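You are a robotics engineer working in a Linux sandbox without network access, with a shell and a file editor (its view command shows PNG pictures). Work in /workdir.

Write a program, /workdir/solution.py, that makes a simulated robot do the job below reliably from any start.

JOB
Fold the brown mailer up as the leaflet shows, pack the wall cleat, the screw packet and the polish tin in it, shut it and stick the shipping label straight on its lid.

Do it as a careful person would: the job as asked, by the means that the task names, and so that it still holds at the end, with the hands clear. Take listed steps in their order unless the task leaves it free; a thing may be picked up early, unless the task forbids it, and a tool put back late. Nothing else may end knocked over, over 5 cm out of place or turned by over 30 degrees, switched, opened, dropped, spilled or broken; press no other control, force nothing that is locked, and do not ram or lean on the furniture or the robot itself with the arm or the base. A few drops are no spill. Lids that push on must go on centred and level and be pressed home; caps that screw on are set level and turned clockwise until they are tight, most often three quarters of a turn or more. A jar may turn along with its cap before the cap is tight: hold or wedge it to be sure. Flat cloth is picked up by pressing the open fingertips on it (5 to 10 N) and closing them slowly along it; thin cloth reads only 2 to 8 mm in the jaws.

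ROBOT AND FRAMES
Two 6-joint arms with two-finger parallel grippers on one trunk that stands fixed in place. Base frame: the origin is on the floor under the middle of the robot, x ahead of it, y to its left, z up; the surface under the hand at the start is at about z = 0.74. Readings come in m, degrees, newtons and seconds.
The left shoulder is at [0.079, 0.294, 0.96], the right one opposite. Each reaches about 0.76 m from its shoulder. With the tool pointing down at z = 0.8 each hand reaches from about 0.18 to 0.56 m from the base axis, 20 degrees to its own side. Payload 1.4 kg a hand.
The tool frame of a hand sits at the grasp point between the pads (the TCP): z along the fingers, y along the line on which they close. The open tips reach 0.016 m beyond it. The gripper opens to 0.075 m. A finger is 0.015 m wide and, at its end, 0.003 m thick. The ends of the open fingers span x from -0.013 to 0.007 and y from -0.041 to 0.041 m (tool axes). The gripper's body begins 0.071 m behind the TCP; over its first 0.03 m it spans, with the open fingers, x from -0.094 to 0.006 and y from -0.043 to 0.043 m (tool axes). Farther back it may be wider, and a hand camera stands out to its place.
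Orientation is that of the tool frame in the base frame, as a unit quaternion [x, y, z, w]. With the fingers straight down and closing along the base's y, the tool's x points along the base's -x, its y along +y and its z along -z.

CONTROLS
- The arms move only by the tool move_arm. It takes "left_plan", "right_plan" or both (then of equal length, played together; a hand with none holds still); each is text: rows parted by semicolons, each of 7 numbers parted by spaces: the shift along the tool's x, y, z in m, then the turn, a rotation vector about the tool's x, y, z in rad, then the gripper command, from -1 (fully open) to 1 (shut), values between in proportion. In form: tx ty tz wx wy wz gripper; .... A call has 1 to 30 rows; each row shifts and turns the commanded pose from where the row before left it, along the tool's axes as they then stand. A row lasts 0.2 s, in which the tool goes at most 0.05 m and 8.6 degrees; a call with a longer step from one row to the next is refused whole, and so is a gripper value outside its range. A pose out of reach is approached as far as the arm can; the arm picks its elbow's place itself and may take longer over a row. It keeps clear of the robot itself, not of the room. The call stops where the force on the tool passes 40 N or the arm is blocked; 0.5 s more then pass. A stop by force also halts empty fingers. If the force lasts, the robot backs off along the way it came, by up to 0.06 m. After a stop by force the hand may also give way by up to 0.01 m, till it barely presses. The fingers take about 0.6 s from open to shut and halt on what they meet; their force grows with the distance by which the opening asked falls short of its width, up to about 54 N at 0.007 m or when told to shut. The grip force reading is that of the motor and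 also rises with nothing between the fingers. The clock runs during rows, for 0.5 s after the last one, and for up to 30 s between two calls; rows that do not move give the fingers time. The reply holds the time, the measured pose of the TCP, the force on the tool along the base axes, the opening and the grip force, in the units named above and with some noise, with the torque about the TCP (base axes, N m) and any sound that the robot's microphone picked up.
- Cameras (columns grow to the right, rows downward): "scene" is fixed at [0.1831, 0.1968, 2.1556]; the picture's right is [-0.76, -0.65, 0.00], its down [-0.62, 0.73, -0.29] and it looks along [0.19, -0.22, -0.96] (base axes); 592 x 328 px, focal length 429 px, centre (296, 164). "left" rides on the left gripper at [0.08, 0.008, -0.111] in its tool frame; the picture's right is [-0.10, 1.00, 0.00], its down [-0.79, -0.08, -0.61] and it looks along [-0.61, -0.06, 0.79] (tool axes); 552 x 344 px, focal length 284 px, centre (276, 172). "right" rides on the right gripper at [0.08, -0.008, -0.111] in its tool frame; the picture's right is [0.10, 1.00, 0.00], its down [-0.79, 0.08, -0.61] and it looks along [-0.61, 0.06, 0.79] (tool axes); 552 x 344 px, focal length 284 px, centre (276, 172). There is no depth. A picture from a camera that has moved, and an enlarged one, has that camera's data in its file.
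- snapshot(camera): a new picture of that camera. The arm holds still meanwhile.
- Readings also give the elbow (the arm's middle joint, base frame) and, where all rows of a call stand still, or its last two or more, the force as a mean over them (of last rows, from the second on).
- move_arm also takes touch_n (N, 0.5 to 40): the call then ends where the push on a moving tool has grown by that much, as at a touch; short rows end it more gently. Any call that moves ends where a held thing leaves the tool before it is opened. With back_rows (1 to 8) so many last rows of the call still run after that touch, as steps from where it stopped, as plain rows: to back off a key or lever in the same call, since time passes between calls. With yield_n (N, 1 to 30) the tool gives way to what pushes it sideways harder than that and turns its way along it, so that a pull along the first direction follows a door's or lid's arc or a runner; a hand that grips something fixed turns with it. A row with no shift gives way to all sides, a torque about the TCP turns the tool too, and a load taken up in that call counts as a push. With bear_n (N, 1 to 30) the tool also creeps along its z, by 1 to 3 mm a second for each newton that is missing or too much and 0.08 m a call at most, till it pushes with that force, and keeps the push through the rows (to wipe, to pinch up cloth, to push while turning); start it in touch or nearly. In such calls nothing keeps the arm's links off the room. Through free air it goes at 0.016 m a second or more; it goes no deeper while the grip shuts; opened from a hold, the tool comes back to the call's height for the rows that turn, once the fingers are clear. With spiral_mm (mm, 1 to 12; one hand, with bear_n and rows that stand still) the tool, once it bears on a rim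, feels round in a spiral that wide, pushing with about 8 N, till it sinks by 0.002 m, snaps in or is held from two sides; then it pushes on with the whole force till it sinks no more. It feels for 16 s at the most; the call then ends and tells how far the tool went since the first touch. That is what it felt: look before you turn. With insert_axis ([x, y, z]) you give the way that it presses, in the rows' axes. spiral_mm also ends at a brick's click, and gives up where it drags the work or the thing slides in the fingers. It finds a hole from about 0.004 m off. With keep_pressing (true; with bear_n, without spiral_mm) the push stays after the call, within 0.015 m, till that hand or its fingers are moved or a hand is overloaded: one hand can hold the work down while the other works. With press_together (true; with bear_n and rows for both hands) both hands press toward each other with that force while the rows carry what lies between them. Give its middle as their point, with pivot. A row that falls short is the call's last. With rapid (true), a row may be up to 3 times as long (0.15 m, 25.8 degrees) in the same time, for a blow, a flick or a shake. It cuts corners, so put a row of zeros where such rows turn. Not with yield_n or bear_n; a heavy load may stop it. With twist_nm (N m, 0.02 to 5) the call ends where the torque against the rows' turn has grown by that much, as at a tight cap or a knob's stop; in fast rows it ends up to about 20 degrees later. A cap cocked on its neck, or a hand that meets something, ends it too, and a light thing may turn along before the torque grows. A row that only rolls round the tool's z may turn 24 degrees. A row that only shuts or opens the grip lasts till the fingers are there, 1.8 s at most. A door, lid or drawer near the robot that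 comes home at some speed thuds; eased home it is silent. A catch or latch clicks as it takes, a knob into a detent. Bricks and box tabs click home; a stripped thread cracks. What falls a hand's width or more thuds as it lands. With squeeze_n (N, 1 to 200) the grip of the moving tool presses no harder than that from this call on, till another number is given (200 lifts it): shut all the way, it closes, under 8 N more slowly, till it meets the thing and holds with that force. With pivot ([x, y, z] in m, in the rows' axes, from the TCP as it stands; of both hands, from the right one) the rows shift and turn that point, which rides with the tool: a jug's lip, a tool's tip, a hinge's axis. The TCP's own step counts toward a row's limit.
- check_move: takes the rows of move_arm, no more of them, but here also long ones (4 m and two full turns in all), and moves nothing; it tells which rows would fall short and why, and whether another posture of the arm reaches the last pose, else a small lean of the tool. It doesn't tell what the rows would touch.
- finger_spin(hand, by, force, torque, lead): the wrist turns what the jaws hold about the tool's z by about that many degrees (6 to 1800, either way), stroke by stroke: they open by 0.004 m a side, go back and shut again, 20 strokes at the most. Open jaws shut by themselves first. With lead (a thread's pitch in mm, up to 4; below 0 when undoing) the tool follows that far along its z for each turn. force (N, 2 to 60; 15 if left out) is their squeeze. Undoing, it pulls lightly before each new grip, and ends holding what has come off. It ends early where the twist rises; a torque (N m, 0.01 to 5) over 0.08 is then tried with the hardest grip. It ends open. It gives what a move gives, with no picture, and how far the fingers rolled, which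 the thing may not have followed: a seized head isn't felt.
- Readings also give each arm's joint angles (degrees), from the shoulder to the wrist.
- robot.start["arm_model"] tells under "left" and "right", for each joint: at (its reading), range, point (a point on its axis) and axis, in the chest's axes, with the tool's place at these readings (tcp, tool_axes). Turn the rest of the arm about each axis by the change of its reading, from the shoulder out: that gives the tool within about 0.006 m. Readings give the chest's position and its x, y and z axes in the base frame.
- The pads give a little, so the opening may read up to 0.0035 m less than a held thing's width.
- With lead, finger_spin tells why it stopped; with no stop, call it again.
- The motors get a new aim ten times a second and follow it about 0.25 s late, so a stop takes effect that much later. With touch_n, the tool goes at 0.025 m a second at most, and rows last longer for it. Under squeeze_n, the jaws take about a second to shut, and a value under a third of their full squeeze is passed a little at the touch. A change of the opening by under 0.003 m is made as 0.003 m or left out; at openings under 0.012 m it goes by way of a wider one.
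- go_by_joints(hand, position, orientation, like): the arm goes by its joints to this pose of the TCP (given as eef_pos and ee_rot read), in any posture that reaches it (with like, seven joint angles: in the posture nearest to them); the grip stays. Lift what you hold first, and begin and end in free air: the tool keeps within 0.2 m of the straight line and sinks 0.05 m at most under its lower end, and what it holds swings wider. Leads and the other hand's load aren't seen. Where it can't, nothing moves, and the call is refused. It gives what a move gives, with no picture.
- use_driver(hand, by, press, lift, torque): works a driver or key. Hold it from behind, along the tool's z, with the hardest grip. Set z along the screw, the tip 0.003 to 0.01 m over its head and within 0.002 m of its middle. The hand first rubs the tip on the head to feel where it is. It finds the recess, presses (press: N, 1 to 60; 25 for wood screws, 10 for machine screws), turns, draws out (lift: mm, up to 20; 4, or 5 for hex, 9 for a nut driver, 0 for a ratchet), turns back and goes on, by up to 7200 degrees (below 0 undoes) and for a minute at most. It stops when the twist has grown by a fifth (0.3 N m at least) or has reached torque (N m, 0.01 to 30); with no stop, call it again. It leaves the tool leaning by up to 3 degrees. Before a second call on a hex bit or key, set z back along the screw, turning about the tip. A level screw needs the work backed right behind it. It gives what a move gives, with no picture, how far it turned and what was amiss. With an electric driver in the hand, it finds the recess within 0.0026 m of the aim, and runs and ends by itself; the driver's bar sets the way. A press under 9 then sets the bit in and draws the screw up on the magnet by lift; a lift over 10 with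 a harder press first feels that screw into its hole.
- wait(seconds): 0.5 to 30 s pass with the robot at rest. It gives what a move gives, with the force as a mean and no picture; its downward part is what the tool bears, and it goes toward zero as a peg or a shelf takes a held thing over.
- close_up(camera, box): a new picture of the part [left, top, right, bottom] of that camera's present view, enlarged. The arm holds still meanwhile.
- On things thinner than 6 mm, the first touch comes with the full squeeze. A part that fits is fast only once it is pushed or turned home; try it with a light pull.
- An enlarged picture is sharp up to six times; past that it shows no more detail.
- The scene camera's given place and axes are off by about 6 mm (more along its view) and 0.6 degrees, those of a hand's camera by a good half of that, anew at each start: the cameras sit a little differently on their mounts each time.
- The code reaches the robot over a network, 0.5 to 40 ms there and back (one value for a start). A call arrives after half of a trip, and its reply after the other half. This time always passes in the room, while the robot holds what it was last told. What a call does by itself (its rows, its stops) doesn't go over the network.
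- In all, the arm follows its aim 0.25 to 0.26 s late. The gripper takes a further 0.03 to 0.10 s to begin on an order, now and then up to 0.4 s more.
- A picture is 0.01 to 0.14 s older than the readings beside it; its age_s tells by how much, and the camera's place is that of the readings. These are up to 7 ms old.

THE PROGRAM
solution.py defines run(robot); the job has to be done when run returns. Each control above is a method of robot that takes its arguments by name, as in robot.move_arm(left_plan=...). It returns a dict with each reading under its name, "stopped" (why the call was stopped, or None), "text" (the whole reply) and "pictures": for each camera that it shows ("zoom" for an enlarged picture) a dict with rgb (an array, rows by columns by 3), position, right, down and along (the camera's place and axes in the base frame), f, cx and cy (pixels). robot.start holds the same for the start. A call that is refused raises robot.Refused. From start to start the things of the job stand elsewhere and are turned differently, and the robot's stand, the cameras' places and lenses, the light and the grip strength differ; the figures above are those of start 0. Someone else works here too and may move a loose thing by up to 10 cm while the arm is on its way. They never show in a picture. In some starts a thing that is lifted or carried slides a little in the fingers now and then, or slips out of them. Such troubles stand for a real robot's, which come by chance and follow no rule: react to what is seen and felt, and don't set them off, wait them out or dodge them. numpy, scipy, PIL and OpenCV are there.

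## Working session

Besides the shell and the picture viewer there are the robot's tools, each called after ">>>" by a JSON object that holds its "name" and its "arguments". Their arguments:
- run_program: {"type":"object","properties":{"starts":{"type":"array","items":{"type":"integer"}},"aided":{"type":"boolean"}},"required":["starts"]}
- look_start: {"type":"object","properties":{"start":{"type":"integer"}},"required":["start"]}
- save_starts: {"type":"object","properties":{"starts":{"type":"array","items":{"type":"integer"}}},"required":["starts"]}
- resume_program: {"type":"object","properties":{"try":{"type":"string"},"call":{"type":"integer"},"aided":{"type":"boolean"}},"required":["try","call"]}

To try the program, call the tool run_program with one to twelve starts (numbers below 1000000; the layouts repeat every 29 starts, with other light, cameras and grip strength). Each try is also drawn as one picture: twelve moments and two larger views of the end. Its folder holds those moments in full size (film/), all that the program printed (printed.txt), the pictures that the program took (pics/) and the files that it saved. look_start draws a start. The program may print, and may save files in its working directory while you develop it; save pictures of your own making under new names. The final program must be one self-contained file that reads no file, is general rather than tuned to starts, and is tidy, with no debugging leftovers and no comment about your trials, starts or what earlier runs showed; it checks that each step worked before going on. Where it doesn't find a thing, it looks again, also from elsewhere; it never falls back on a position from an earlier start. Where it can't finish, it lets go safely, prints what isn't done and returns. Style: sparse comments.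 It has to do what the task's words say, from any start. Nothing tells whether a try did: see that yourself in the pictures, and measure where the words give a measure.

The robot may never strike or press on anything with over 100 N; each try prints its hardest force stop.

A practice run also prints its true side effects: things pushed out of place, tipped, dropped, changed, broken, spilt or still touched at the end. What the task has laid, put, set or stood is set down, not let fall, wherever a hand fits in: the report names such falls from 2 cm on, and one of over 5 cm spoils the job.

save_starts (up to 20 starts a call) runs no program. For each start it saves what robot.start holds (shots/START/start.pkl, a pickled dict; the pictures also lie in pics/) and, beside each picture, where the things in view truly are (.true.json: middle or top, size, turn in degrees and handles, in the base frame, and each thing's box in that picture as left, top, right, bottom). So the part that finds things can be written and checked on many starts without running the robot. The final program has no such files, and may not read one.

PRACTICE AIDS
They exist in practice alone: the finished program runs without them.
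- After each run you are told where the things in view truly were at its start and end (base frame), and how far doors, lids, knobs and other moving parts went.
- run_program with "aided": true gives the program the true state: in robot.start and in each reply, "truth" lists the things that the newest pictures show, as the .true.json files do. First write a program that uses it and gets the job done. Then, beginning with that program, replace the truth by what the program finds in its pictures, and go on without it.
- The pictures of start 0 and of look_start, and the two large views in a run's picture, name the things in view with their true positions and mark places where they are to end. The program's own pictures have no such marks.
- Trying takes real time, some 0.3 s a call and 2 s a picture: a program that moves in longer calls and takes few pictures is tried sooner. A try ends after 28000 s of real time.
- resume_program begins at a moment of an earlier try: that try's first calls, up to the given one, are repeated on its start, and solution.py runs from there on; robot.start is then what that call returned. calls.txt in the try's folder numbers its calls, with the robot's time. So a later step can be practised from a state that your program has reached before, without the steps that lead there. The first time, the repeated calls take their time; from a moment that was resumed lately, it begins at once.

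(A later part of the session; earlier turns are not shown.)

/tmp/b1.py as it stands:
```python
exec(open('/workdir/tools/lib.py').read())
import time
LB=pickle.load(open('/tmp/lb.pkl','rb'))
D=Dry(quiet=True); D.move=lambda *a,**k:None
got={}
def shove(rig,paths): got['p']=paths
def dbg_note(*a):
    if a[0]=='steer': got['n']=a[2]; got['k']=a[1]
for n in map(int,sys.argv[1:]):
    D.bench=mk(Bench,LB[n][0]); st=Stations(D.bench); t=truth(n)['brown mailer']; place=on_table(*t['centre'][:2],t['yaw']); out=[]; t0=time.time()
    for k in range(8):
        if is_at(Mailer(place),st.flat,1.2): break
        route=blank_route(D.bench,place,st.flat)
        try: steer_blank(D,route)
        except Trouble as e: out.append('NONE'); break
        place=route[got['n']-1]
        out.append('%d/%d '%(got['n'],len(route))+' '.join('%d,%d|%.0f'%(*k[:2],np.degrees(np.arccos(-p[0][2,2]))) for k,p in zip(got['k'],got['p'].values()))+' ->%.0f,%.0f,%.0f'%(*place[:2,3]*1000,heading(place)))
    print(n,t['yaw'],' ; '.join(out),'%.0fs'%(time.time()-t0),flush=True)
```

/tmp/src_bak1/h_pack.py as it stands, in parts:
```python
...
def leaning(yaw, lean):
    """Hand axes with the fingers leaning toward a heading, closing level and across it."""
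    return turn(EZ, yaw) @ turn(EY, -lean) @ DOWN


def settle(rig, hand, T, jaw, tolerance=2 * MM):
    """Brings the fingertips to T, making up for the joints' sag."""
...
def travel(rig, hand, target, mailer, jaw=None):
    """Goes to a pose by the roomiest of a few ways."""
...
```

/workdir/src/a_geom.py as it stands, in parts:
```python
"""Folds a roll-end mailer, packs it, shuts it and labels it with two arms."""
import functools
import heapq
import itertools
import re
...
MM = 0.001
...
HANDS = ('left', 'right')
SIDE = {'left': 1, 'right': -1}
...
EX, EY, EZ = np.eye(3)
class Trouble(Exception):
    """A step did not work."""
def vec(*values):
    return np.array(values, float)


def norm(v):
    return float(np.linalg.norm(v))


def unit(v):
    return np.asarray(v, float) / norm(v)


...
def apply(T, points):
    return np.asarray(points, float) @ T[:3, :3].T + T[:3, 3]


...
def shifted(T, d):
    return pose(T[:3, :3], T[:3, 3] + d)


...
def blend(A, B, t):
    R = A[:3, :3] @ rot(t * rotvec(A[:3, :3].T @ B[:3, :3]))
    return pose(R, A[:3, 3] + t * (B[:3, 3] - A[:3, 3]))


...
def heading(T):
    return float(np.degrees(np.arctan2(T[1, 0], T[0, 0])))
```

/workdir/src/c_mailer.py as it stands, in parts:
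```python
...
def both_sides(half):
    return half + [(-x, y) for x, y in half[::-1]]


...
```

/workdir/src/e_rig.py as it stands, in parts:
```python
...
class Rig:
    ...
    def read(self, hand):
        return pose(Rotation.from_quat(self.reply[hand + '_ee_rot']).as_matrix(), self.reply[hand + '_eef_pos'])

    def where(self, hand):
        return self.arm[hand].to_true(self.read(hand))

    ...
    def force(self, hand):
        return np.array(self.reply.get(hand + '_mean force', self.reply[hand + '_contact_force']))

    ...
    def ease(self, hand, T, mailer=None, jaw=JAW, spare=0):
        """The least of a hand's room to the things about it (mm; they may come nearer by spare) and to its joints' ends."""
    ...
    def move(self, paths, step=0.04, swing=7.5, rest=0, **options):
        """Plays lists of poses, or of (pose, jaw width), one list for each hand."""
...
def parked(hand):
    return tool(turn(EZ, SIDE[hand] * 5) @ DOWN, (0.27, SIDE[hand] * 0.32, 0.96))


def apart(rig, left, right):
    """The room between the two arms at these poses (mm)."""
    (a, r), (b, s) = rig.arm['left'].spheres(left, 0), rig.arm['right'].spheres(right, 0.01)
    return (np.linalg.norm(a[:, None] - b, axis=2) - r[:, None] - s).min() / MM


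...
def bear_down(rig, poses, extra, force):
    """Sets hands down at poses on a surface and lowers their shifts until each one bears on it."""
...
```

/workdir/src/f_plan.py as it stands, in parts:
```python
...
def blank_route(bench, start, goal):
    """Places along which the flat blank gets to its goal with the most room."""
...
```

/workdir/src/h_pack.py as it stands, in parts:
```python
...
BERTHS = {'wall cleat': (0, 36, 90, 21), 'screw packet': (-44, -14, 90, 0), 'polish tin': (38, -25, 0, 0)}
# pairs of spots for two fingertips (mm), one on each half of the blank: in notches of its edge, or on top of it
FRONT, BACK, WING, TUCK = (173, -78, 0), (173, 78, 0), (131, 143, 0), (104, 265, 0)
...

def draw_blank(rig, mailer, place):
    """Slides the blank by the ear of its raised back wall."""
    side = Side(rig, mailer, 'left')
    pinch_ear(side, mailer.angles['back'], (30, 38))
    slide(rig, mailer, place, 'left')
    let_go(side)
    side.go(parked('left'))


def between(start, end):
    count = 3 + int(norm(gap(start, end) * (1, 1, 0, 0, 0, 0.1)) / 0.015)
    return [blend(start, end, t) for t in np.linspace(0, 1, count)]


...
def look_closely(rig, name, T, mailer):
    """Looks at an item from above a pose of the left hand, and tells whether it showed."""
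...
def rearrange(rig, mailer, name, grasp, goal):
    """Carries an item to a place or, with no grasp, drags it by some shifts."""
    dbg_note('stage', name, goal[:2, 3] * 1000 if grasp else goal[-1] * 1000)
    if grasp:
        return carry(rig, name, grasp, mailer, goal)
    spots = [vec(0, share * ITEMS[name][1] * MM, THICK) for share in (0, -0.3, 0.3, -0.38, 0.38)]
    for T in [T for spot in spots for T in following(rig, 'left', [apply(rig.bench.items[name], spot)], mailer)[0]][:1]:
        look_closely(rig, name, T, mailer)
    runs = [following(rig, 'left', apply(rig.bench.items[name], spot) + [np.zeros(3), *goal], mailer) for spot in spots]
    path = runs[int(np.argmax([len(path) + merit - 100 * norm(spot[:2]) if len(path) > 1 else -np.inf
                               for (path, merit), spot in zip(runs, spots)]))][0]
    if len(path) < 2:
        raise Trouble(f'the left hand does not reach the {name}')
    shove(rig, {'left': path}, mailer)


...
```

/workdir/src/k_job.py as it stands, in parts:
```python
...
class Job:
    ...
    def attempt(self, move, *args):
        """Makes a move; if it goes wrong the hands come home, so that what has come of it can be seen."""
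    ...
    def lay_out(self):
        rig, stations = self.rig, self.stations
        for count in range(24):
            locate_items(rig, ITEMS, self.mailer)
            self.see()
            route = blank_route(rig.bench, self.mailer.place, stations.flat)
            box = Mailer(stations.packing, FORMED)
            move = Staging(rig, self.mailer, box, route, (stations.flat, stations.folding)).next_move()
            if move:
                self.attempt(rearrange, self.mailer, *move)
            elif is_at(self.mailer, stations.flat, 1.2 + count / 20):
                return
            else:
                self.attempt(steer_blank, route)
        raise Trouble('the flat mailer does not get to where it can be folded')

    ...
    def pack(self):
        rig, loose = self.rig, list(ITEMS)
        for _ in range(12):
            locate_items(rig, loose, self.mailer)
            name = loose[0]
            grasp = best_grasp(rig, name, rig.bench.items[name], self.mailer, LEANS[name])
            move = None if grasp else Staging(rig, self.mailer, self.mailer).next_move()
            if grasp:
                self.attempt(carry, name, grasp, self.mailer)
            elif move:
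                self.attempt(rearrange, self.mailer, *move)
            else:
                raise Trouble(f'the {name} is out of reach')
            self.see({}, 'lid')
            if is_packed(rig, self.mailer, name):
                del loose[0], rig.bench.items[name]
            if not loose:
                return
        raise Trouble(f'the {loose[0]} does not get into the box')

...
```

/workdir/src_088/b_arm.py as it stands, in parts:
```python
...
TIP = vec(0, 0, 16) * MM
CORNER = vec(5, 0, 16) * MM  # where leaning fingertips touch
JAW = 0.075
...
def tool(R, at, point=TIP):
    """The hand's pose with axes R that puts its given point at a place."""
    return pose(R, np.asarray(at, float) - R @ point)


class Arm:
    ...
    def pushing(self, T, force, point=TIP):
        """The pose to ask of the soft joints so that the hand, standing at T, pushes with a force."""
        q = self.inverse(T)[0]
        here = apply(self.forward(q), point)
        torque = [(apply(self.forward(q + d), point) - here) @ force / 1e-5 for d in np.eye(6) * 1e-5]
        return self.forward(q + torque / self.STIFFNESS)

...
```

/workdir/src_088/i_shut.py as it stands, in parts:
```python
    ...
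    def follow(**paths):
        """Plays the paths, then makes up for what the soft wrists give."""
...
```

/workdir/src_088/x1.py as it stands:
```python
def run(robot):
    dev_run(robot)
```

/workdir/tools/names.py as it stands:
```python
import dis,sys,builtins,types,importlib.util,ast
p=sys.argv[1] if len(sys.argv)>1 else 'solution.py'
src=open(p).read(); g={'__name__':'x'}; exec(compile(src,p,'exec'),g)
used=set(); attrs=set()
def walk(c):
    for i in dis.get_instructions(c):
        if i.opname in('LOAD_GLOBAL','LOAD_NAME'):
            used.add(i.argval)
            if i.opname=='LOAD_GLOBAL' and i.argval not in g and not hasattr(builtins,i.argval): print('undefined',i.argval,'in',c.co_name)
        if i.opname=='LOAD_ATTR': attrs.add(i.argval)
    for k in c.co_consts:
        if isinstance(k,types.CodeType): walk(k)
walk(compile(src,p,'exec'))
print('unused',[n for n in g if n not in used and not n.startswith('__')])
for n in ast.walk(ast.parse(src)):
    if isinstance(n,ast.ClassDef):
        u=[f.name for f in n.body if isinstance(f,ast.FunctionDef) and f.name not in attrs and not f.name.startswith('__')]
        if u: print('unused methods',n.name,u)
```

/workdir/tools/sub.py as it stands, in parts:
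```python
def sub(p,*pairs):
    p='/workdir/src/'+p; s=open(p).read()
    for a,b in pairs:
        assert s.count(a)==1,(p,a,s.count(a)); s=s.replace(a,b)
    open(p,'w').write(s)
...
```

```bash
cd /workdir && cp src/h_pack.py /tmp/h_pack_bearn.py && python3 - <<'E'
exec(open('/workdir/tools/sub.py').read())
between('h_pack.py',"# pairs of spots for two fingertips","def draw_blank",'''# where fingertips may bear on the flat blank (mm); on small panels far apart they turn it best
HOLDS = both_sides([(130, -100), (140, 0), (210, 0), (130, 100), (122, 205), (45, 294), (50, -100)])
PRESSES = {15: 0, 3: 0.4, 27: 0.6}  # leans of the fingers and how unwelcome each is


def following(rig, hand, points, mailer=None, presses=PRESSES):
    """The longest run of poses, all leaning alike, that sets a hand's shut fingertips on these points; and its merit."""
    points = list(itertools.takewhile(lambda point: point[0] > rig.bench.front + 0.015, points))
    best = ([], -2)
    for yaw, (lean, cost) in itertools.product((-20, -50, 10, -80), presses.items()):
        poses = [tool(leaning(SIDE[hand] * yaw, lean), point, CORNER) for point in points]
        rooms = list(itertools.takewhile(lambda room: room > 7, (rig.ease(hand, T, mailer, 0) for T in poses)))
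        merit = min(rooms + [36]) / 12 - cost if rooms else -2
        if len(rooms) / 2 + merit > len(best[0]) / 2 + best[1]:
            best = (poses[:len(rooms)], merit)
    return best


def shove(rig, paths, mailer=None, force=4):
    """Bears on what is under the fingertips at the start of their paths and draws it along."""
    def dragging(hand, A, B):
        way = unit(B[:3, 3] - A[:3, 3] - EZ * 0.2 * MM)
        return shifted(rig.arm[hand].pushing(shifted(B, way * 5 * MM), force * (0.9 * way - EZ), CORNER), EZ * extra[hand][2])

    extra = {}
    for hand, path in paths.items():
        travel(rig, hand, shifted(path[0], EZ * 0.04), mailer, 0)
        extra[hand] = settle(rig, hand, shifted(path[0], EZ * 0.008), 0)
    bear_down(rig, {hand: path[0] for hand, path in paths.items()}, extra, force)
    dbg_note('shove', len(paths['left']), *[((apply(rig.where(h), TIP) - apply(p[0], TIP)) * 1000, rig.force(h), round(np.degrees(np.arccos(-p[0][2, 2]))), extra[h] * 1000) for h, p in paths.items()])
    rig.move({hand: [dragging(hand, A, B) for A, B in zip(path, path[1:])] for hand, path in paths.items()}, step=0.011, rest=1)
    dbg_note('  end', *[((apply(rig.where(h), TIP) - apply(p[-1], TIP)) * 1000, rig.force(h)) for h, p in paths.items()])
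    rig.move({hand: [shifted(rig.where(hand), EZ * 0.06)] for hand in paths}, step=0.015)
    for hand in paths:
        travel(rig, hand, parked(hand), mailer, JAW)


def steer_blank(rig, route):
    """Slides the flat blank with a fingertip of each hand along as much of a route as they can follow."""
    runs = {hand: [(hold, *following(rig, hand, [apply(T, vec(*hold, 3) * MM) for T in route])) for hold in HOLDS]
            for hand in HANDS}
    best = (-np.inf, None)
    for (a, left, merit), (b, right, other) in itertools.product(*runs.values()):
        span = norm(np.subtract(a, b))
        score = min(merit, other) + min(span, 380) / 50
        if span > 200 and score + min(len(left), len(right)) / 2 > best[0]:
            stages = list(itertools.takewhile(lambda poses: apart(rig, *poses) > 30, zip(left, right)))
            if len(stages) > 1 and score + len(stages) / 2 > best[0]:
                best = (score + len(stages) / 2, stages)
                dbg_spots = (a, b)
    if best[1] is None:
        raise Trouble('the hands do not reach the blank to slide it')
    dbg_note('steer', dbg_spots, len(best[1]), len(route), route[len(best[1]) - 1][:2, 3] * 1000, heading(route[len(best[1]) - 1]))
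    shove(rig, dict(zip(HANDS, zip(*best[1]))))


''')
sub('a_geom.py',("import functools\nimport heapq\n","import heapq\n"))
sub('k_job.py',("self.attempt(steer_blank, route)","self.attempt(steer_blank, route[:10])"))
sub('h_pack.py',("""    for T in [T for spot in spots for T in following(rig, 'left', [apply(rig.bench.items[name], spot)], mailer)[0]][:1]:
        look_closely(rig, name, T, mailer)
    runs = [following(rig, 'left', apply(rig.bench.items[name], spot) + [np.zeros(3), *goal], mailer) for spot in spots]
""","""
    def plan(shifts):
        return [following(rig, 'left', apply(rig.bench.items[name], spot) + shifts, mailer, PRESSES | {39: 1.4}) for spot in spots]

    for T in [T for path, _ in plan([np.zeros(3)]) for T in path][:1]:
        look_closely(rig, name, T, mailer)
    runs = plan([np.zeros(3), *goal])
"""))
s=open('/tmp/b1.py').read()
s=s.replace("blank_route(D.bench,place,st.flat)","blank_route(D.bench,place,st.flat)[:10]").replace("range(8)","range(12)").replace("place=route[got['n']-1]","place=blend(place,route[got['n']-1],0.8)")
open('/tmp/b1.py','w').write(s)
E
(python3 /tmp/b1.py 5 8 11 15 22 > /tmp/o1 &  python3 /tmp/b1.py 17 6 14 1 3 7 > /tmp/o2; wait); cat /tmp/o1 /tmp/o2
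```

```text
5 80.0 10/10 210,0|27 -122,205|3 ->498,12,120 ; 10/10 130,-100|15 -122,205|15 ->463,50,159 ; 10/10 50,-100|15 45,294|3 ->425,53,-164 ; 10/10 -130,-100|15 122,205|15 ->371,30,-124 ; 7/7 -210,0|15 122,205|15 ->356,6,-97 ; 3/3 -210,0|15 122,205|15 ->353,1,-91 5s
8 131.0 10/10 50,-100|27 -45,294|15 ->437,37,171 ; 10/10 -50,-100|15 -45,294|27 ->388,30,-152 ; 10/10 -210,0|15 122,205|15 ->360,-0,-112 ; 6/6 -210,0|15 122,205|15 ->354,-0,-94 ; 2/2 -210,0|15 210,0|15 ->352,-0,-91 3s
11 62.0 10/10 122,205|15 -130,-100|3 ->438,-61,22 ; 10/10 45,294|15 50,-100|15 ->395,-55,-18 ; 10/10 -122,205|15 130,-100|3 ->364,-45,-58 ; 7/7 -122,205|15 210,0|15 ->354,-9,-84 ; 3/3 -122,205|15 210,0|15 ->352,-2,-89 4s
15 156.0 10/10 50,-100|15 45,294|3 ->403,12,-170 ; 10/10 -130,-100|15 122,205|3 ->371,-3,-134 ; 10/10 -210,0|15 122,205|15 ->356,-17,-99 ; 4/4 -210,0|15 210,0|15 ->353,-19,-92 3s
22 -14.0 10/10 -45,294|27 50,-100|3 ->389,-57,-54 ; 7/7 -122,205|15 210,0|15 ->359,-11,-83 ; 3/3 -122,205|15 210,0|15 ->353,-2,-89 2s
17 -98.0 8/8 -210,0|15 210,0|15 ->370,-137,-92 ; 3/3 -210,0|15 210,0|15 ->356,-123,-90 1s
6 -123.0 7/7 -210,0|15 210,0|15 ->369,-25,-97 ; 3/3 -210,0|15 210,0|15 ->355,-21,-91 1s
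14 -116.0 8/8 -210,0|15 122,205|15 ->332,10,-95 ; 2/2 -210,0|15 122,205|15 ->330,2,-91 1s
1 -125.0 10/10 -210,0|15 210,0|15 ->374,0,-97 ; 4/4 -210,0|15 210,0|15 ->356,0,-91 1s
3 -63.0 7/7 -210,0|15 210,0|15 ->369,-35,-85 ; 3/3 -210,0|15 210,0|15 ->355,-19,-89 1s
7 -108.0 4/4 -210,0|15 210,0|15 ->357,-2,-94 0s
```

```bash
cd /workdir && python3 tools/build.py src/x1.py && python3 tools/names.py; cat src/i_shut.py src/j_label.py
```

```text
undefined STATE in restore
unused ['run']


# ---------------------------------------------------------------- shutting

def grip_front(side):
    R = side.facing(40, 0, 88)
    side.go((side.tip(R, 130, -75, 130), 0.04), side.tip(R, 85, -66, 95))
    side.go(side.tip(R, 50, -65.6, 45), step=0.02, rest=1)
    side.go((side.tip(R, 50, -65.6, 45), 0), rest=4)
    expect_layers(side, 1, 'the front wall')


def crease_tuck(rig, mailer):
    """Holds the tuck and swings the lid back under it, which folds it further than the wrist could."""
    side, other = Side(rig, mailer, 'right'), Side(rig, mailer, 'left')
    grip_front(other)
    anchor = rig.goal('left')

    def pinch(lid, tuck, u=24, y=287, jaw=0):
        bent = Side(rig, mailer.folded({'lid': lid, 'tuck': tuck}), 'right')
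        return astride(bent, 'tuck', u, y, 1.5 + jaw / 2, 1.5 - jaw / 2, 35)

    def bend(*stages):
        pushes = [mailer.way(0, cosd(lid), sind(lid)) * force for lid, _, force in stages]
        rig.move({'right': [rig.arm['right'].pushing(pinch(*stage[:2])[0], push) for stage, push in zip(stages, pushes)],
                  'left': [rig.arm['left'].pushing(anchor, -push) for push in pushes]}, step=0.01, swing=5, rest=1)
        dbl(stages[-1], side, other)

    start = max(mailer.angles['lid'], 0) + 2, mailer.angles['tuck']
    side.go(pinch(*start, 135, 305, 55))
    side.go(pinch(*start, 70, 292, 55), pinch(*start, jaw=55), step=0.025, rest=1)
    side.go(pinch(*start), rest=4)
    expect_layers(side, 1, 'the tuck')
    bend((-5, 25, 0), (-12, 55, 1.5), (-22, 85, 2.5))
    bend((-35, 105, 3), (-45, 125, 3.5))
    bend((-52, 135, 4), (-57, 140, 4))
    rig.pause(SETTING)
    expect_layers(side, 1, 'the tuck')
    bend((-45, 127, 2), (-30, 110, 1), (-15, 95, 0), (-3, 84, -0.5))
    rig.pause(4)
    side.go(pinch(-3, 84, jaw=22), rest=2)
    side.go(pinch(-3, 84, 55, 342, 22), step=0.02)
    let_go(other, 0.035, 0.07)
    rig.move({hand: [parked(hand)] for hand in HANDS})


def shut_lid(rig, mailer):
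    """The left hand brings the lid down from behind; the right one blocks the box, then keeps the tuck in."""
    left, right = Side(rig, mailer, 'left'), Side(rig, mailer, 'right')
    extra = {hand: np.zeros(3) for hand in HANDS}
    held = {}

    def on_lid(lid, force, r=88):
        R = left.facing(np.interp(lid, (-20, 50), (32, 36)), np.interp(lid, (-20, 50), (8, -8)), 88)
        T = tool(R, mailer.folded({'lid': lid}).at(-10, 134.5 + r, -3, 'lid'))
        return T, mailer.way(0, -cosd(lid), -sind(lid)) * force

    def in_front(y, z, force=0, u=0):
        return right.tip(right.facing(3, 44, 88), u, y, z), mailer.way(0, force)

    def follow(**paths):
        """Plays the paths, then makes up for what the soft wrists give."""
        for _ in range(3):
            rig.move({hand: [shifted(rig.arm[hand].pushing(*stage), extra[hand]) for stage in path]
                      for hand, path in paths.items()}, step=0.008, rest=2)
            held.update({hand: path[-1] for hand, path in paths.items()})
            if rig.force('left')[2] > 14:
                raise Trouble('the lid is blocked')
            off = {hand: apply(T, TIP) - apply(rig.where(hand), TIP) for hand, (T, _) in held.items()}
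            if max(map(norm, off.values())) < 4 * MM:
                break
            for hand in held:
                extra[hand] += 0.8 * off[hand]
            paths = {hand: [stage] for hand, stage in held.items()}
        dbl('', right, left, extra)

    start = on_lid(-40, 0, 100)[0]
    rig.move({'left': [(shifted(start, mailer.way(-140, -20, 40) * MM), 0), shifted(start, EZ * 0.02), start],
              'right': [(in_front(-90, 130, u=160)[0], 0), in_front(-90, 90)[0], in_front(-88, 50, u=-8)[0]]}, rest=1)
    extra['right'] = settle(rig, 'right', in_front(-81, 47, u=-8)[0], 0, 3 * MM)
    follow(left=[on_lid(-20, 0, 105), on_lid(0, 1, 105), on_lid(20, 1.5, 100), on_lid(35, 2, 94), on_lid(52, 2.5)],
           right=[in_front(-73, 47, u=-8)])
    rig.pause(5)
    follow(right=[in_front(-80, 58), in_front(-95, 85), in_front(-95, 120), in_front(-72, 158)])
    follow(right=[in_front(-60, 135), in_front(-48, 107, 3)])
    follow(left=[on_lid(63, 3)], right=[in_front(-52, 87, 3)])
    follow(left=[on_lid(76, 3)], right=[in_front(-62, 85, 1.5)])
    right.go(in_front(-85, 105, u=45)[0], step=0.012)
    left.go(*[shifted(rig.arm['left'].pushing(*on_lid(*stage)), extra['left']) for stage in ((83, 4), (92, 8))], step=0.006)
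    if apply(rig.where('left'), TIP)[2] > TABLE + 0.078:
        raise Trouble('the lid does not go all the way down')
    withdraw(rig, 'right')
    rig.pause(SETTING)
    dbl('', right, left, extra)
    withdraw(rig, 'left')


def is_shut(rig, mailer):
    """Looks across the box from its side: no card may show where an open lid would be."""
    travel(rig, 'left', tool(leaning(-70, 15), mailer.at(-285, -70, 275), rig.arm['left'].camera[:3, 3]), None, JAW)
    view = rig.look('left')
    travel(rig, 'left', parked('left'))
    shows = [np.mean(card_evidence(view, np.array([mailer.folded({'lid': lid}).at(u, y, 0, 'lid') for u in (72, 86)
                                                   for y in (230, 242, 254)])) > 0) for lid in (0, 20, 40, 55, 70)]
    dbg_note('lid shows', *shows)
    return max(shows) < 0.6


# ---------------------------------------------------------------- labelling

LABEL_SPOT = pose(None, vec(20, 0, 69.5) * MM)
FOLD = -16.7  # where the label's free end bends (mm from its middle)
CREEP = 6 * MM  # how far the label's edge slides on before it sticks


class Pinch:
    """How the right hand holds the label's near end: its roll and sideways lean, and how deep the jaws take it (mm)."""

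    def __init__(self, roll, lean):
        self.roll, self.lean, self.depth = roll, lean, 15

    def at(self, frame, slope, y, z, off=0):
        """The pose with the fingers sloping down toward a label's far end, their tips off mm above a place."""
        R = frame[:3, :3] @ turn(EX, 90 - slope) @ turn(EY, self.lean) @ turn(EZ, self.roll) @ axes(-EZ, -EY)
        place = vec(np.clip(0.8 * self.lean, -28, 28), y + off * sind(slope), z + off * cosd(slope))
        return tool(R, apply(frame, place * MM))

    def lifting(self, label, slope):
        """Poses and jaw widths with which the lower finger lifts the label's free end until the jaws hold it."""
        wide = min((self.depth * sind(slope) + 10) / cosd(slope) + 2, 74)
        shallow = min(self.depth, (wide * cosd(slope) - 10) / sind(slope))  # keeps the upper finger off the feeder

        def jaws(share, jaw, off, back=0):
            angle, depth = slope * share, np.interp(share, (0.35, 0.8), (shallow, self.depth))
            y, z = vec(FOLD - back, 0) + (50 + FOLD) * vec(-cosd(angle), sind(angle)) + depth * vec(cosd(slope), -sind(slope))
            return self.at(label, slope, y, z, off * cosd(slope) + jaw / 2), jaw * MM

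        return ([jaws(0, wide, 0, 8 + shallow * cosd(slope)), jaws(0, wide, 0)]
                + [jaws(share, np.interp(share, (0.4, 1), (wide, 12)), 3) for share in np.linspace(0.125, 1, 8)]
                + [jaws(1, jaw, 2.4) for jaw in (8, 4, 0)])

    def bowed(self, frame, slope, share):
        """The pose that holds the label with its far end down, from flat (0) to just touching (1)."""
        low, free = vec(50 - FOLD, 0) + (50 + FOLD - self.depth) * vec(cosd(slope), sind(slope)), 100 - self.depth
        angle = np.interp(share, (0, 1), (np.degrees(np.arctan2(low[1], low[0])) + 2, hanging(slope)))
        reach = np.interp(share, (0, 0.5, 1), (norm(low), 0.3 * norm(low) + 0.7 * free, free))
        return self.at(frame, slope, 50 - reach * cosd(angle), reach * sind(angle))

    def leaving(self, frame, slope):
        return [self.at(frame, slope, y, z) for y, z in ((-42, 13), (-56, 10), (-70, 14), (-80, 45))]


def hanging(slope):
    return slope + 8 * cosd(slope)


def thumb(rig, frame, right):
    """The roomiest pose in which the left hand holds the laid label down beside the right hand, and its room."""
    options = [tool(leaning(yaw, lean), apply(frame, vec(x, 28, 0) * MM), CORNER)
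               for yaw in range(-120, 1, 20) for lean in (25, 40) for x in (0, -20, 20)]
    rooms = [min(rig.ease('left', T, None, 0), apart(rig, T, right) - 10, 30) for T in options]
    return options[int(np.argmax(rooms))], max(rooms)


def plan_label(rig, label, box, tried):
    """Chooses the pinch, the slopes to take and to lay the label at, its frame on the lid and the box's place."""
    def room(T, jaw, spare=0):
        return rig.ease('right', T, None, jaw, spare)

    takes = []
    for roll, lean, slope in itertools.product((90, -90), (0, 20, -20, -30, -40, -60), (35, 45, 55, 65, 70, 75)):
        pinch = Pinch(roll, lean)
        least = min(*[room(T, jaw, 12) for T, jaw in pinch.lifting(label, slope)[::3]],
                    room(shifted(pinch.bowed(label, slope, 1), EZ * 0.05), 0))
        if least > 9:
            takes.append((abs(slope - 42) + abs(lean) / 2 + 3 * max(20 - least, 0) + 12 * tried.count((roll, lean, slope)), pinch, slope))
    places = [(0, box)] + [(25 + abs(yaw + 90) / 4 + 100 * abs(y), on_table(x, box[1, 3] + y, yaw))
                           for x in (0.38, 0.43) for y in (0, -0.05) for yaw in (-90, -70, -50, -110)]
    lays = [(cost + abs(slope - 45) + flip / 4, slope, LABEL_SPOT @ pose(turn(EZ, flip)), place)
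            for cost, place in places for slope in (45, 55, 65, 75) for flip in (0, 180)]
    for (_, pinch, take), (_, lay, spot, place) in sorted(itertools.product(takes, lays), key=lambda p: p[0][0] + p[1][0]):
        frame = place @ spot
        low = pinch.bowed(frame, lay, 0)
        poses = [low, shifted(pinch.bowed(frame, lay, 1), EZ * 0.05)] + pinch.leaving(frame, lay)
        if all(room(T, 0.008) > 20 for T in poses) and thumb(rig, frame, low)[1] > 15:
            return pinch, take, lay, spot, place
    raise Trouble('the right hand cannot reach the label')


def take_label(rig, label, pinch, slope):
    """Peels the label off its feeder."""
    path = pinch.lifting(label, slope)
    first, jaw = path[0]
    travel(rig, 'right', shifted(first, EZ * 0.04 - first[:3, 2] * 0.04), None, jaw)
    extra = settle(rig, 'right', shifted(first, EZ * 0.015), jaw, 3 * MM)
    extra = settle(rig, 'right', first, jaw, 1.5 * MM, extra)
    dbg_label(rig, 'ready', label)
    path = [(shifted(T, extra), jaw) for T, jaw in path]
    rig.go('right', *path[1:6], step=0.003, rest=2)
    rig.go('right', *path[6:10], step=0.003, rest=2)
    try:
        rig.go('right', *path[10:], step=0.003, rest=2)
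    except Trouble:
        rig.go('right', (rig.goal('right'), 0), rest=3)
    dbg_label(rig, 'pinched', label)
    rig.go('right', *[shifted(pinch.bowed(label, slope, share), extra) for share in (0.25, 0.5, 0.75, 1)], step=0.004, rest=1)
    rig.go('right', shifted(rig.goal('right'), EZ * 0.05), step=0.015)


def aim_label(rig, pinch, slope, frame):
    """Holds the label over a frame and sees how it sits in the jaws: the frame to steer by, or None where it does not show."""
    nominal = pinch.bowed(frame, slope, 1)
    travel(rig, 'right', shifted(nominal, EZ * 0.05))
    settle(rig, 'right', shifted(nominal, EZ * 0.02), 0, MM)
    hangs = tool(frame[:3, :3] @ turn(EX, -hanging(slope)), apply(frame, EY * 0.05), EY * 0.05)
    guess = rig.where('right') @ inv(nominal) @ hangs
    for look in (lambda: rig.zoom(apply(guess, flat(rectangle(LABEL))), 0.04), lambda: rig.look('left')):
        view, sd = look(), vec(0.008, 0.012, 0.0001, 0.03, 0.002, 0.06)
        label, share = max((fit_label([view], guess @ pose(None, -EY * deeper), sd, (10, 6, 4, 2, 1.5)) for deeper in (0, 0.012)),
                           key=lambda fit: fit[1])
        slid = gap(guess, label)
        dbg_note('in hand', round(share, 2), slid[:3] * 1000, np.degrees(slid[3:]))
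        if share > 0.55:
            pinch.depth = np.clip(pinch.depth - slid[1] / MM, 8, 32)
            return frame @ inv(nudge(slid * (1, 0, 0, 0, 0, 1)))
    return None


def hold_label(rig, frame):
    """Sets the left hand's fingertips on the laid part of the label."""
    T, _ = thumb(rig, frame, rig.where('right'))
    for above in (EZ * 0.02 - T[:3, 2] * 0.04, EZ * 0.02 + EY * 0.07):
        try:
            travel(rig, 'left', shifted(T, above), None, 0)
            rig.go('left', shifted(T, EZ * 0.012), step=0.015)
            rig.go('left', rig.arm['left'].pushing(T, -EZ * 6), step=0.005, rest=3)
            return
        except Trouble as trouble:
            dbg_note('thumb failed', trouble)
            rig.go('left', shifted(rig.where('left'), EY * 0.06 + EZ * 0.02), step=0.02)


def lay_label(rig, pinch, slope, frame, aim):
    """Rolls the held label on to the lid from its far edge, holds it down and slides the fingers out."""
    aim = aim @ pose(None, -EY * CREEP)
    travel(rig, 'right', shifted(pinch.bowed(aim, slope, 1), EZ * 0.025))
    extra = settle(rig, 'right', shifted(pinch.bowed(aim, slope, 1), EZ * 0.012), 0, MM)
    rig.go('right', *[shifted(pinch.bowed(aim, slope, share), extra) for share in np.linspace(1, 0, 7)], step=0.004, rest=1)
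    dbg_label(rig, 'laid', frame)
    hold_label(rig, frame)
    dbg_note('thumb', apply(inv(frame), apply(rig.where('left'), TIP)) * 1000, rig.force('left'))
    rig.go('right', (rig.goal('right'), 0.008), rest=3)
    rig.go('right', *[shifted(T, extra) for T in pinch.leaving(aim, slope)], step=0.004, rest=1)
    dbg_label(rig, 'left', frame)
    rig.go('left', shifted(rig.where('left'), EZ * 0.03), step=0.01)
    travel(rig, 'right', parked('right'), None, JAW)


def press_lid(rig, mailer, points):
    """Presses on the shut lid at some points about the label's middle (mm)."""
    spots = [tool(leaning(-50, 20), apply(mailer.place @ LABEL_SPOT, vec(x, y, 0) * MM), CORNER) for x, y in points]
    travel(rig, 'left', shifted(spots[0], EZ * 0.04), None, 0)
    for T in spots:
        above = shifted(T, EZ * 0.012)
        rig.go('left', above, rig.arm['left'].pushing(T, -EZ * 7), step=0.008, rest=2)
        dbg_note('press', tipat(rig, mailer, 'left'), rig.force('left'))
        rig.go('left', above, step=0.01)
    rig.go('left', shifted(rig.goal('left'), EZ * 0.04))
    travel(rig, 'left', parked('left'), None, JAW)
```

>>> {"name": "run_program", "arguments": {"starts": [5,11,15,22,17,4,14,19,7,18,21,24], "aided": true}}

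```text
start 5: the program ran to its end; ended at 905 s after 509 calls; force stops 1, the hardest at 40 N; side effects: none; picture: runs/092_start5/film.png
truly, at the start (base frame, m): brown mailer middle [0.538, -0.093, 0.741], turned 80.0 degrees; wall cleat middle [0.316, 0.247, 0.748], turned -172.0 degrees; brown mailer inside top [0.534, -0.092, 0.743], turned 80.0 degrees; screw packet middle [0.583, 0.277, 0.748], turned -8.0 degrees; polish tin middle [0.479, 0.386, 0.748], turned 123.0 degrees; shipping label middle [0.335, -0.348, 0.815], turned -122.0 degrees; brown mailer right lid wing middle [0.363, 0.058, 0.741], turned to 0.0 degrees (shut 90.0, open 0.0); brown mailer tuck flap middle [0.249, -0.041, 0.741], turned to -0.0 degrees (shut 90.0, open 0.0); brown mailer lid middle [0.343, -0.058, 0.741], turned to 0.0 degrees (shut 90.0, open 0.0); brown mailer right back ear middle [0.464, 0.052, 0.741], turned to 0.0 degrees (shut 90.0, open 0.0); brown mailer left lid wing middle [0.321, -0.174, 0.741], turned to 0.0 degrees (shut 90.0, open 0.0); brown mailer back wall middle [0.439, -0.075, 0.741], turned to -0.0 degrees (shut 90.0, open 0.0); brown mailer right inner wall middle [0.576, 0.117, 0.741], turned to 0.0 degrees (shut 90.0, open 0.0); brown mailer left back ear middle [0.418, -0.203, 0.741], turned to 0.0 degrees (shut 90.0, open 0.0); brown mailer right wall top middle [0.569, 0.08, 0.741], turned to 0.0 degrees (shut 90.0, open 0.0); brown mailer right outer wall middle [0.562, 0.043, 0.741], turned to 0.0 degrees (shut 90.0, open 0.0)
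truly, at the end (base frame, m): brown mailer middle [0.42, -0.038, 0.742], turned -59.0 degrees; wall cleat middle [0.332, 0.401, 0.748], turned -91.0 degrees; brown mailer inside top [0.424, -0.036, 0.743], turned -59.0 degrees; screw packet middle [0.31, 0.331, 0.748], turned 89.0 degrees; polish tin middle [0.479, 0.386, 0.748], turned 123.0 degrees; shipping label middle [0.335, -0.348, 0.815], turned -122.0 degrees; label feeder middle [0.363, -0.365, 0.777], turned -122.0 degrees; brown mailer right front ear middle [0.403, -0.2, 0.742], turned to 0.3 degrees (shut 90.0, open 0.0); brown mailer left inner wall middle [0.31, 0.144, 0.742], turned to -0.0 degrees (shut 90.0, open 0.0); brown mailer left wall top middle [0.329, 0.112, 0.742], turned to -0.1 degrees (shut 90.0, open 0.0); brown mailer left lid wing middle [0.501, 0.149, 0.829], turned to -0.4 degrees (shut 90.0, open 0.0); brown mailer left back ear middle [0.423, 0.1, 0.782], turned to 56.7 degrees (shut 90.0, open 0.0); brown mailer front wall middle [0.335, -0.09, 0.742], turned to -0.0 degrees (shut 90.0, open 0.0); brown mailer left outer wall middle [0.349, 0.08, 0.742], turned to 0.1 degrees (shut 90.0, open 0.0); brown mailer right wall top middle [0.511, -0.188, 0.742], turned to -0.1 degrees (shut 90.0, open 0.0); brown mailer right outer wall middle [0.492, -0.156, 0.742], turned to 0.2 degrees (shut 90.0, open 0.0)
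truly, parts that move: brown mailer right lid wing turns from 90 (shut) to 0 (open) degrees: 0 at the start, 0 to 0.1 on the way, 0.1 at the end; brown mailer tuck flap turns from 90 (shut) to 0 (open) degrees: -0 at the start, -0 to 0.2 on the way, 0.2 at the end; brown mailer lid turns from 90 (shut) to 0 (open) degrees: 0 at the start, -2 to 0 on the way, -1 at the end; brown mailer right back ear turns from 90 (shut) to 0 (open) degrees: 0 at the start, 0 to 172 on the way, 91.2 at the end; brown mailer left lid wing turns from 90 (shut) to 0 (open) degrees: 0 at the start, -0.4 to 0.1 on the way, -0.4 at the end; brown mailer back wall turns from 90 (shut) to 0 (open) degrees: -0 at the start, -0 to 92 on the way, 41.6 at the end; brown mailer right inner wall turns from 90 (shut) to 0 (open) degrees: 0 at the start, 0 to 0.1 on the way, -0 at the end; brown mailer left back ear turns from 90 (shut) to 0 (open) degrees: 0 at the start, 0 to 172 on the way, 56.7 at the end
FAILED fold_front 506 Trouble('the front wall does not stay folded')

start 11: the program ran to its end; ended at 750 s after 472 calls; force stops 0; side effects: none; picture: runs/092_start11/film.png
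truly, at the start (base frame, m): brown mailer middle [0.49, -0.072, 0.741], turned 62.0 degrees; wall cleat middle [0.38, 0.352, 0.748], turned 88.0 degrees; brown mailer inside top [0.486, -0.071, 0.743], turned 62.0 degrees; screw packet middle [0.516, 0.238, 0.748], turned -106.0 degrees; polish tin middle [0.411, 0.249, 0.748], turned 123.0 degrees; shipping label middle [0.428, -0.39, 0.815], turned -64.0 degrees; label feeder middle [0.458, -0.375, 0.777], turned -64.0 degrees; brown mailer left inner wall middle [0.391, -0.261, 0.741], turned to 0.0 degrees (shut 90.0, open 0.0); brown mailer left wall top middle [0.408, -0.228, 0.741], turned to 0.0 degrees (shut 90.0, open 0.0); brown mailer left outer wall middle [0.426, -0.195, 0.741], turned to 0.0 degrees (shut 90.0, open 0.0); fence lock lever middle [0.64, 0.51, 0.935], turned to -0.0 degrees (shut 0.0, open 75.0); brown mailer left back ear middle [0.342, -0.141, 0.741], turned to 0.0 degrees (shut 90.0, open 0.0); brown mailer left front ear middle [0.517, -0.233, 0.741], turned to -0.0 degrees (shut 90.0, open 0.0); brown mailer left lid wing middle [0.259, -0.084, 0.741], turned to 0.0 degrees (shut 90.0, open 0.0); brown mailer right lid wing middle [0.368, 0.125, 0.741], turned to 0.0 degrees (shut 90.0, open 0.0)
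truly, at the end (base frame, m): brown mailer middle [0.333, 0.002, 0.742], turned -85.0 degrees; wall cleat middle [0.38, 0.352, 0.748], turned 88.0 degrees; brown mailer inside top [0.337, 0.003, 0.743], turned -85.0 degrees; screw packet middle [0.569, 0.352, 0.748], turned -91.0 degrees; polish tin middle [0.489, 0.342, 0.748], turned -133.0 degrees; shipping label middle [0.428, -0.39, 0.815], turned -64.0 degrees; brown mailer left inner wall middle [0.316, 0.215, 0.742], turned to -0.0 degrees (shut 90.0, open 0.0); brown mailer right inner wall middle [0.351, -0.21, 0.742], turned to 0.1 degrees (shut 90.0, open 0.0); label feeder middle [0.458, -0.375, 0.777], turned -64.0 degrees; brown mailer left wall top middle [0.319, 0.178, 0.742], turned to 0.0 degrees (shut 90.0, open 0.0); brown mailer right wall top middle [0.348, -0.173, 0.742], turned to -0.1 degrees (shut 90.0, open 0.0); brown mailer right front ear middle [0.246, -0.135, 0.742], turned to 0.1 degrees (shut 90.0, open 0.0); brown mailer left outer wall middle [0.322, 0.14, 0.742], turned to 0.0 degrees (shut 90.0, open 0.0); brown mailer right outer wall middle [0.345, -0.135, 0.742], turned to -0.0 degrees (shut 90.0, open 0.0); brown mailer left front ear middle [0.224, 0.123, 0.741], turned to 0.0 degrees (shut 90.0, open 0.0); brown mailer left back ear middle [0.421, 0.139, 0.742], turned to 0.1 degrees (shut 90.0, open 0.0)
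truly, parts that move: brown mailer left inner wall turns from 90 (shut) to 0 (open) degrees: 0 at the start, -0.2 to 0 on the way, -0 at the end; brown mailer left wall top turns from 90 (shut) to 0 (open) degrees: 0 at the start, -0.3 to 0 on the way, 0 at the end; brown mailer left outer wall turns from 90 (shut) to 0 (open) degrees: 0 at the start, -1.4 to 0.2 on the way, 0 at the end; fence lock lever turns from 0 (shut) to 75 (open) degrees: -0 at the start, -0 to -0 on the way, -0 at the end; brown mailer left back ear turns from 90 (shut) to 0 (open) degrees: 0 at the start, 0 to 0.2 on the way, 0.1 at the end; brown mailer left front ear turns from 90 (shut) to 0 (open) degrees: -0 at the start, -0.1 to 0.2 on the way, 0 at the end; brown mailer left lid wing turns from 90 (shut) to 0 (open) degrees: 0 at the start, 0 to 0.1 on the way, 0 at the end; brown mailer right lid wing turns from 90 (shut) to 0 (open) degrees: 0 at the start, 0 to 0.2 on the way, 0.2 at the end
FAILED lay_out 469 Trouble('the flat mailer does not get to where it can be folded')

start 15: the program ran to its end; ended at 1075 s after 608 calls; force stops 0; side effects: none; picture: runs/092_start15/film.png
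truly, at the start (base frame, m): brown mailer middle [0.439, -0.01, 0.741], turned 156.0 degrees; wall cleat middle [0.308, 0.269, 0.748], turned -11.0 degrees; brown mailer inside top [0.437, -0.014, 0.743], turned 156.0 degrees; screw packet middle [0.612, 0.212, 0.748], turned 112.0 degrees; polish tin middle [0.477, 0.208, 0.748], turned -41.0 degrees; shipping label middle [0.397, -0.412, 0.815], turned -88.0 degrees; brown mailer right front ear middle [0.362, 0.133, 0.741], turned to -0.0 degrees (shut 90.0, open 0.0); brown mailer right outer wall middle [0.313, 0.047, 0.741], turned to -0.0 degrees (shut 90.0, open 0.0); brown mailer right wall top middle [0.279, 0.063, 0.741], turned to -0.0 degrees (shut 90.0, open 0.0); brown mailer right inner wall middle [0.245, 0.078, 0.741], turned to -0.0 degrees (shut 90.0, open 0.0); brown mailer right back ear middle [0.28, -0.046, 0.741], turned to 0.0 degrees (shut 90.0, open 0.0); brown mailer front wall middle [0.48, 0.081, 0.741], turned to 0.0 degrees (shut 90.0, open 0.0); brown mailer right lid wing middle [0.249, -0.143, 0.741], turned to 0.0 degrees (shut 90.0, open 0.0); brown mailer back wall middle [0.397, -0.101, 0.741], turned to -0.0 degrees (shut 90.0, open 0.0); brown mailer lid middle [0.357, -0.191, 0.741], turned to -0.0 degrees (shut 90.0, open 0.0); brown mailer tuck flap middle [0.317, -0.277, 0.741], turned to -0.0 degrees (shut 90.0, open 0.0)
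truly, at the end (base frame, m): brown mailer middle [0.372, -0.002, 0.741], turned -86.0 degrees; shipping label middle [0.373, -0.022, 0.81], turned -84.0 degrees; label feeder middle [0.43, -0.411, 0.777], turned -88.0 degrees; brown mailer left wall top middle [0.366, 0.098, 0.811], turned to 79.0 degrees (shut 90.0, open 0.0); brown mailer right wall top middle [0.379, -0.102, 0.811], turned to 80.1 degrees (shut 90.0, open 0.0); brown mailer left outer wall middle [0.366, 0.101, 0.776], turned to 89.7 degrees (shut 90.0, open 0.0); brown mailer left inner wall middle [0.366, 0.094, 0.778], turned to 100.3 degrees (shut 90.0, open 0.0); brown mailer left lid wing middle [0.367, 0.089, 0.782], turned to 92.7 degrees (shut 90.0, open 0.0); brown mailer right outer wall middle [0.379, -0.105, 0.776], turned to 89.7 degrees (shut 90.0, open 0.0); brown mailer right inner wall middle [0.378, -0.098, 0.778], turned to 99.3 degrees (shut 90.0, open 0.0); brown mailer right lid wing middle [0.378, -0.092, 0.782], turned to 92.9 degrees (shut 90.0, open 0.0); brown mailer lid middle [0.373, -0.002, 0.808], turned to 90.9 degrees (shut 90.0, open 0.0); brown mailer front wall middle [0.307, -0.006, 0.776], turned to 89.3 degrees (shut 90.0, open 0.0); brown mailer tuck flap middle [0.31, -0.006, 0.775], turned to 88.7 degrees (shut 90.0, open 0.0); fence lock lever middle [0.64, 0.46, 0.935], turned to -0.0 degrees (shut 0.0, open 75.0); brown mailer back wall middle [0.437, 0.002, 0.776], turned to 91.0 degrees (shut 90.0, open 0.0)
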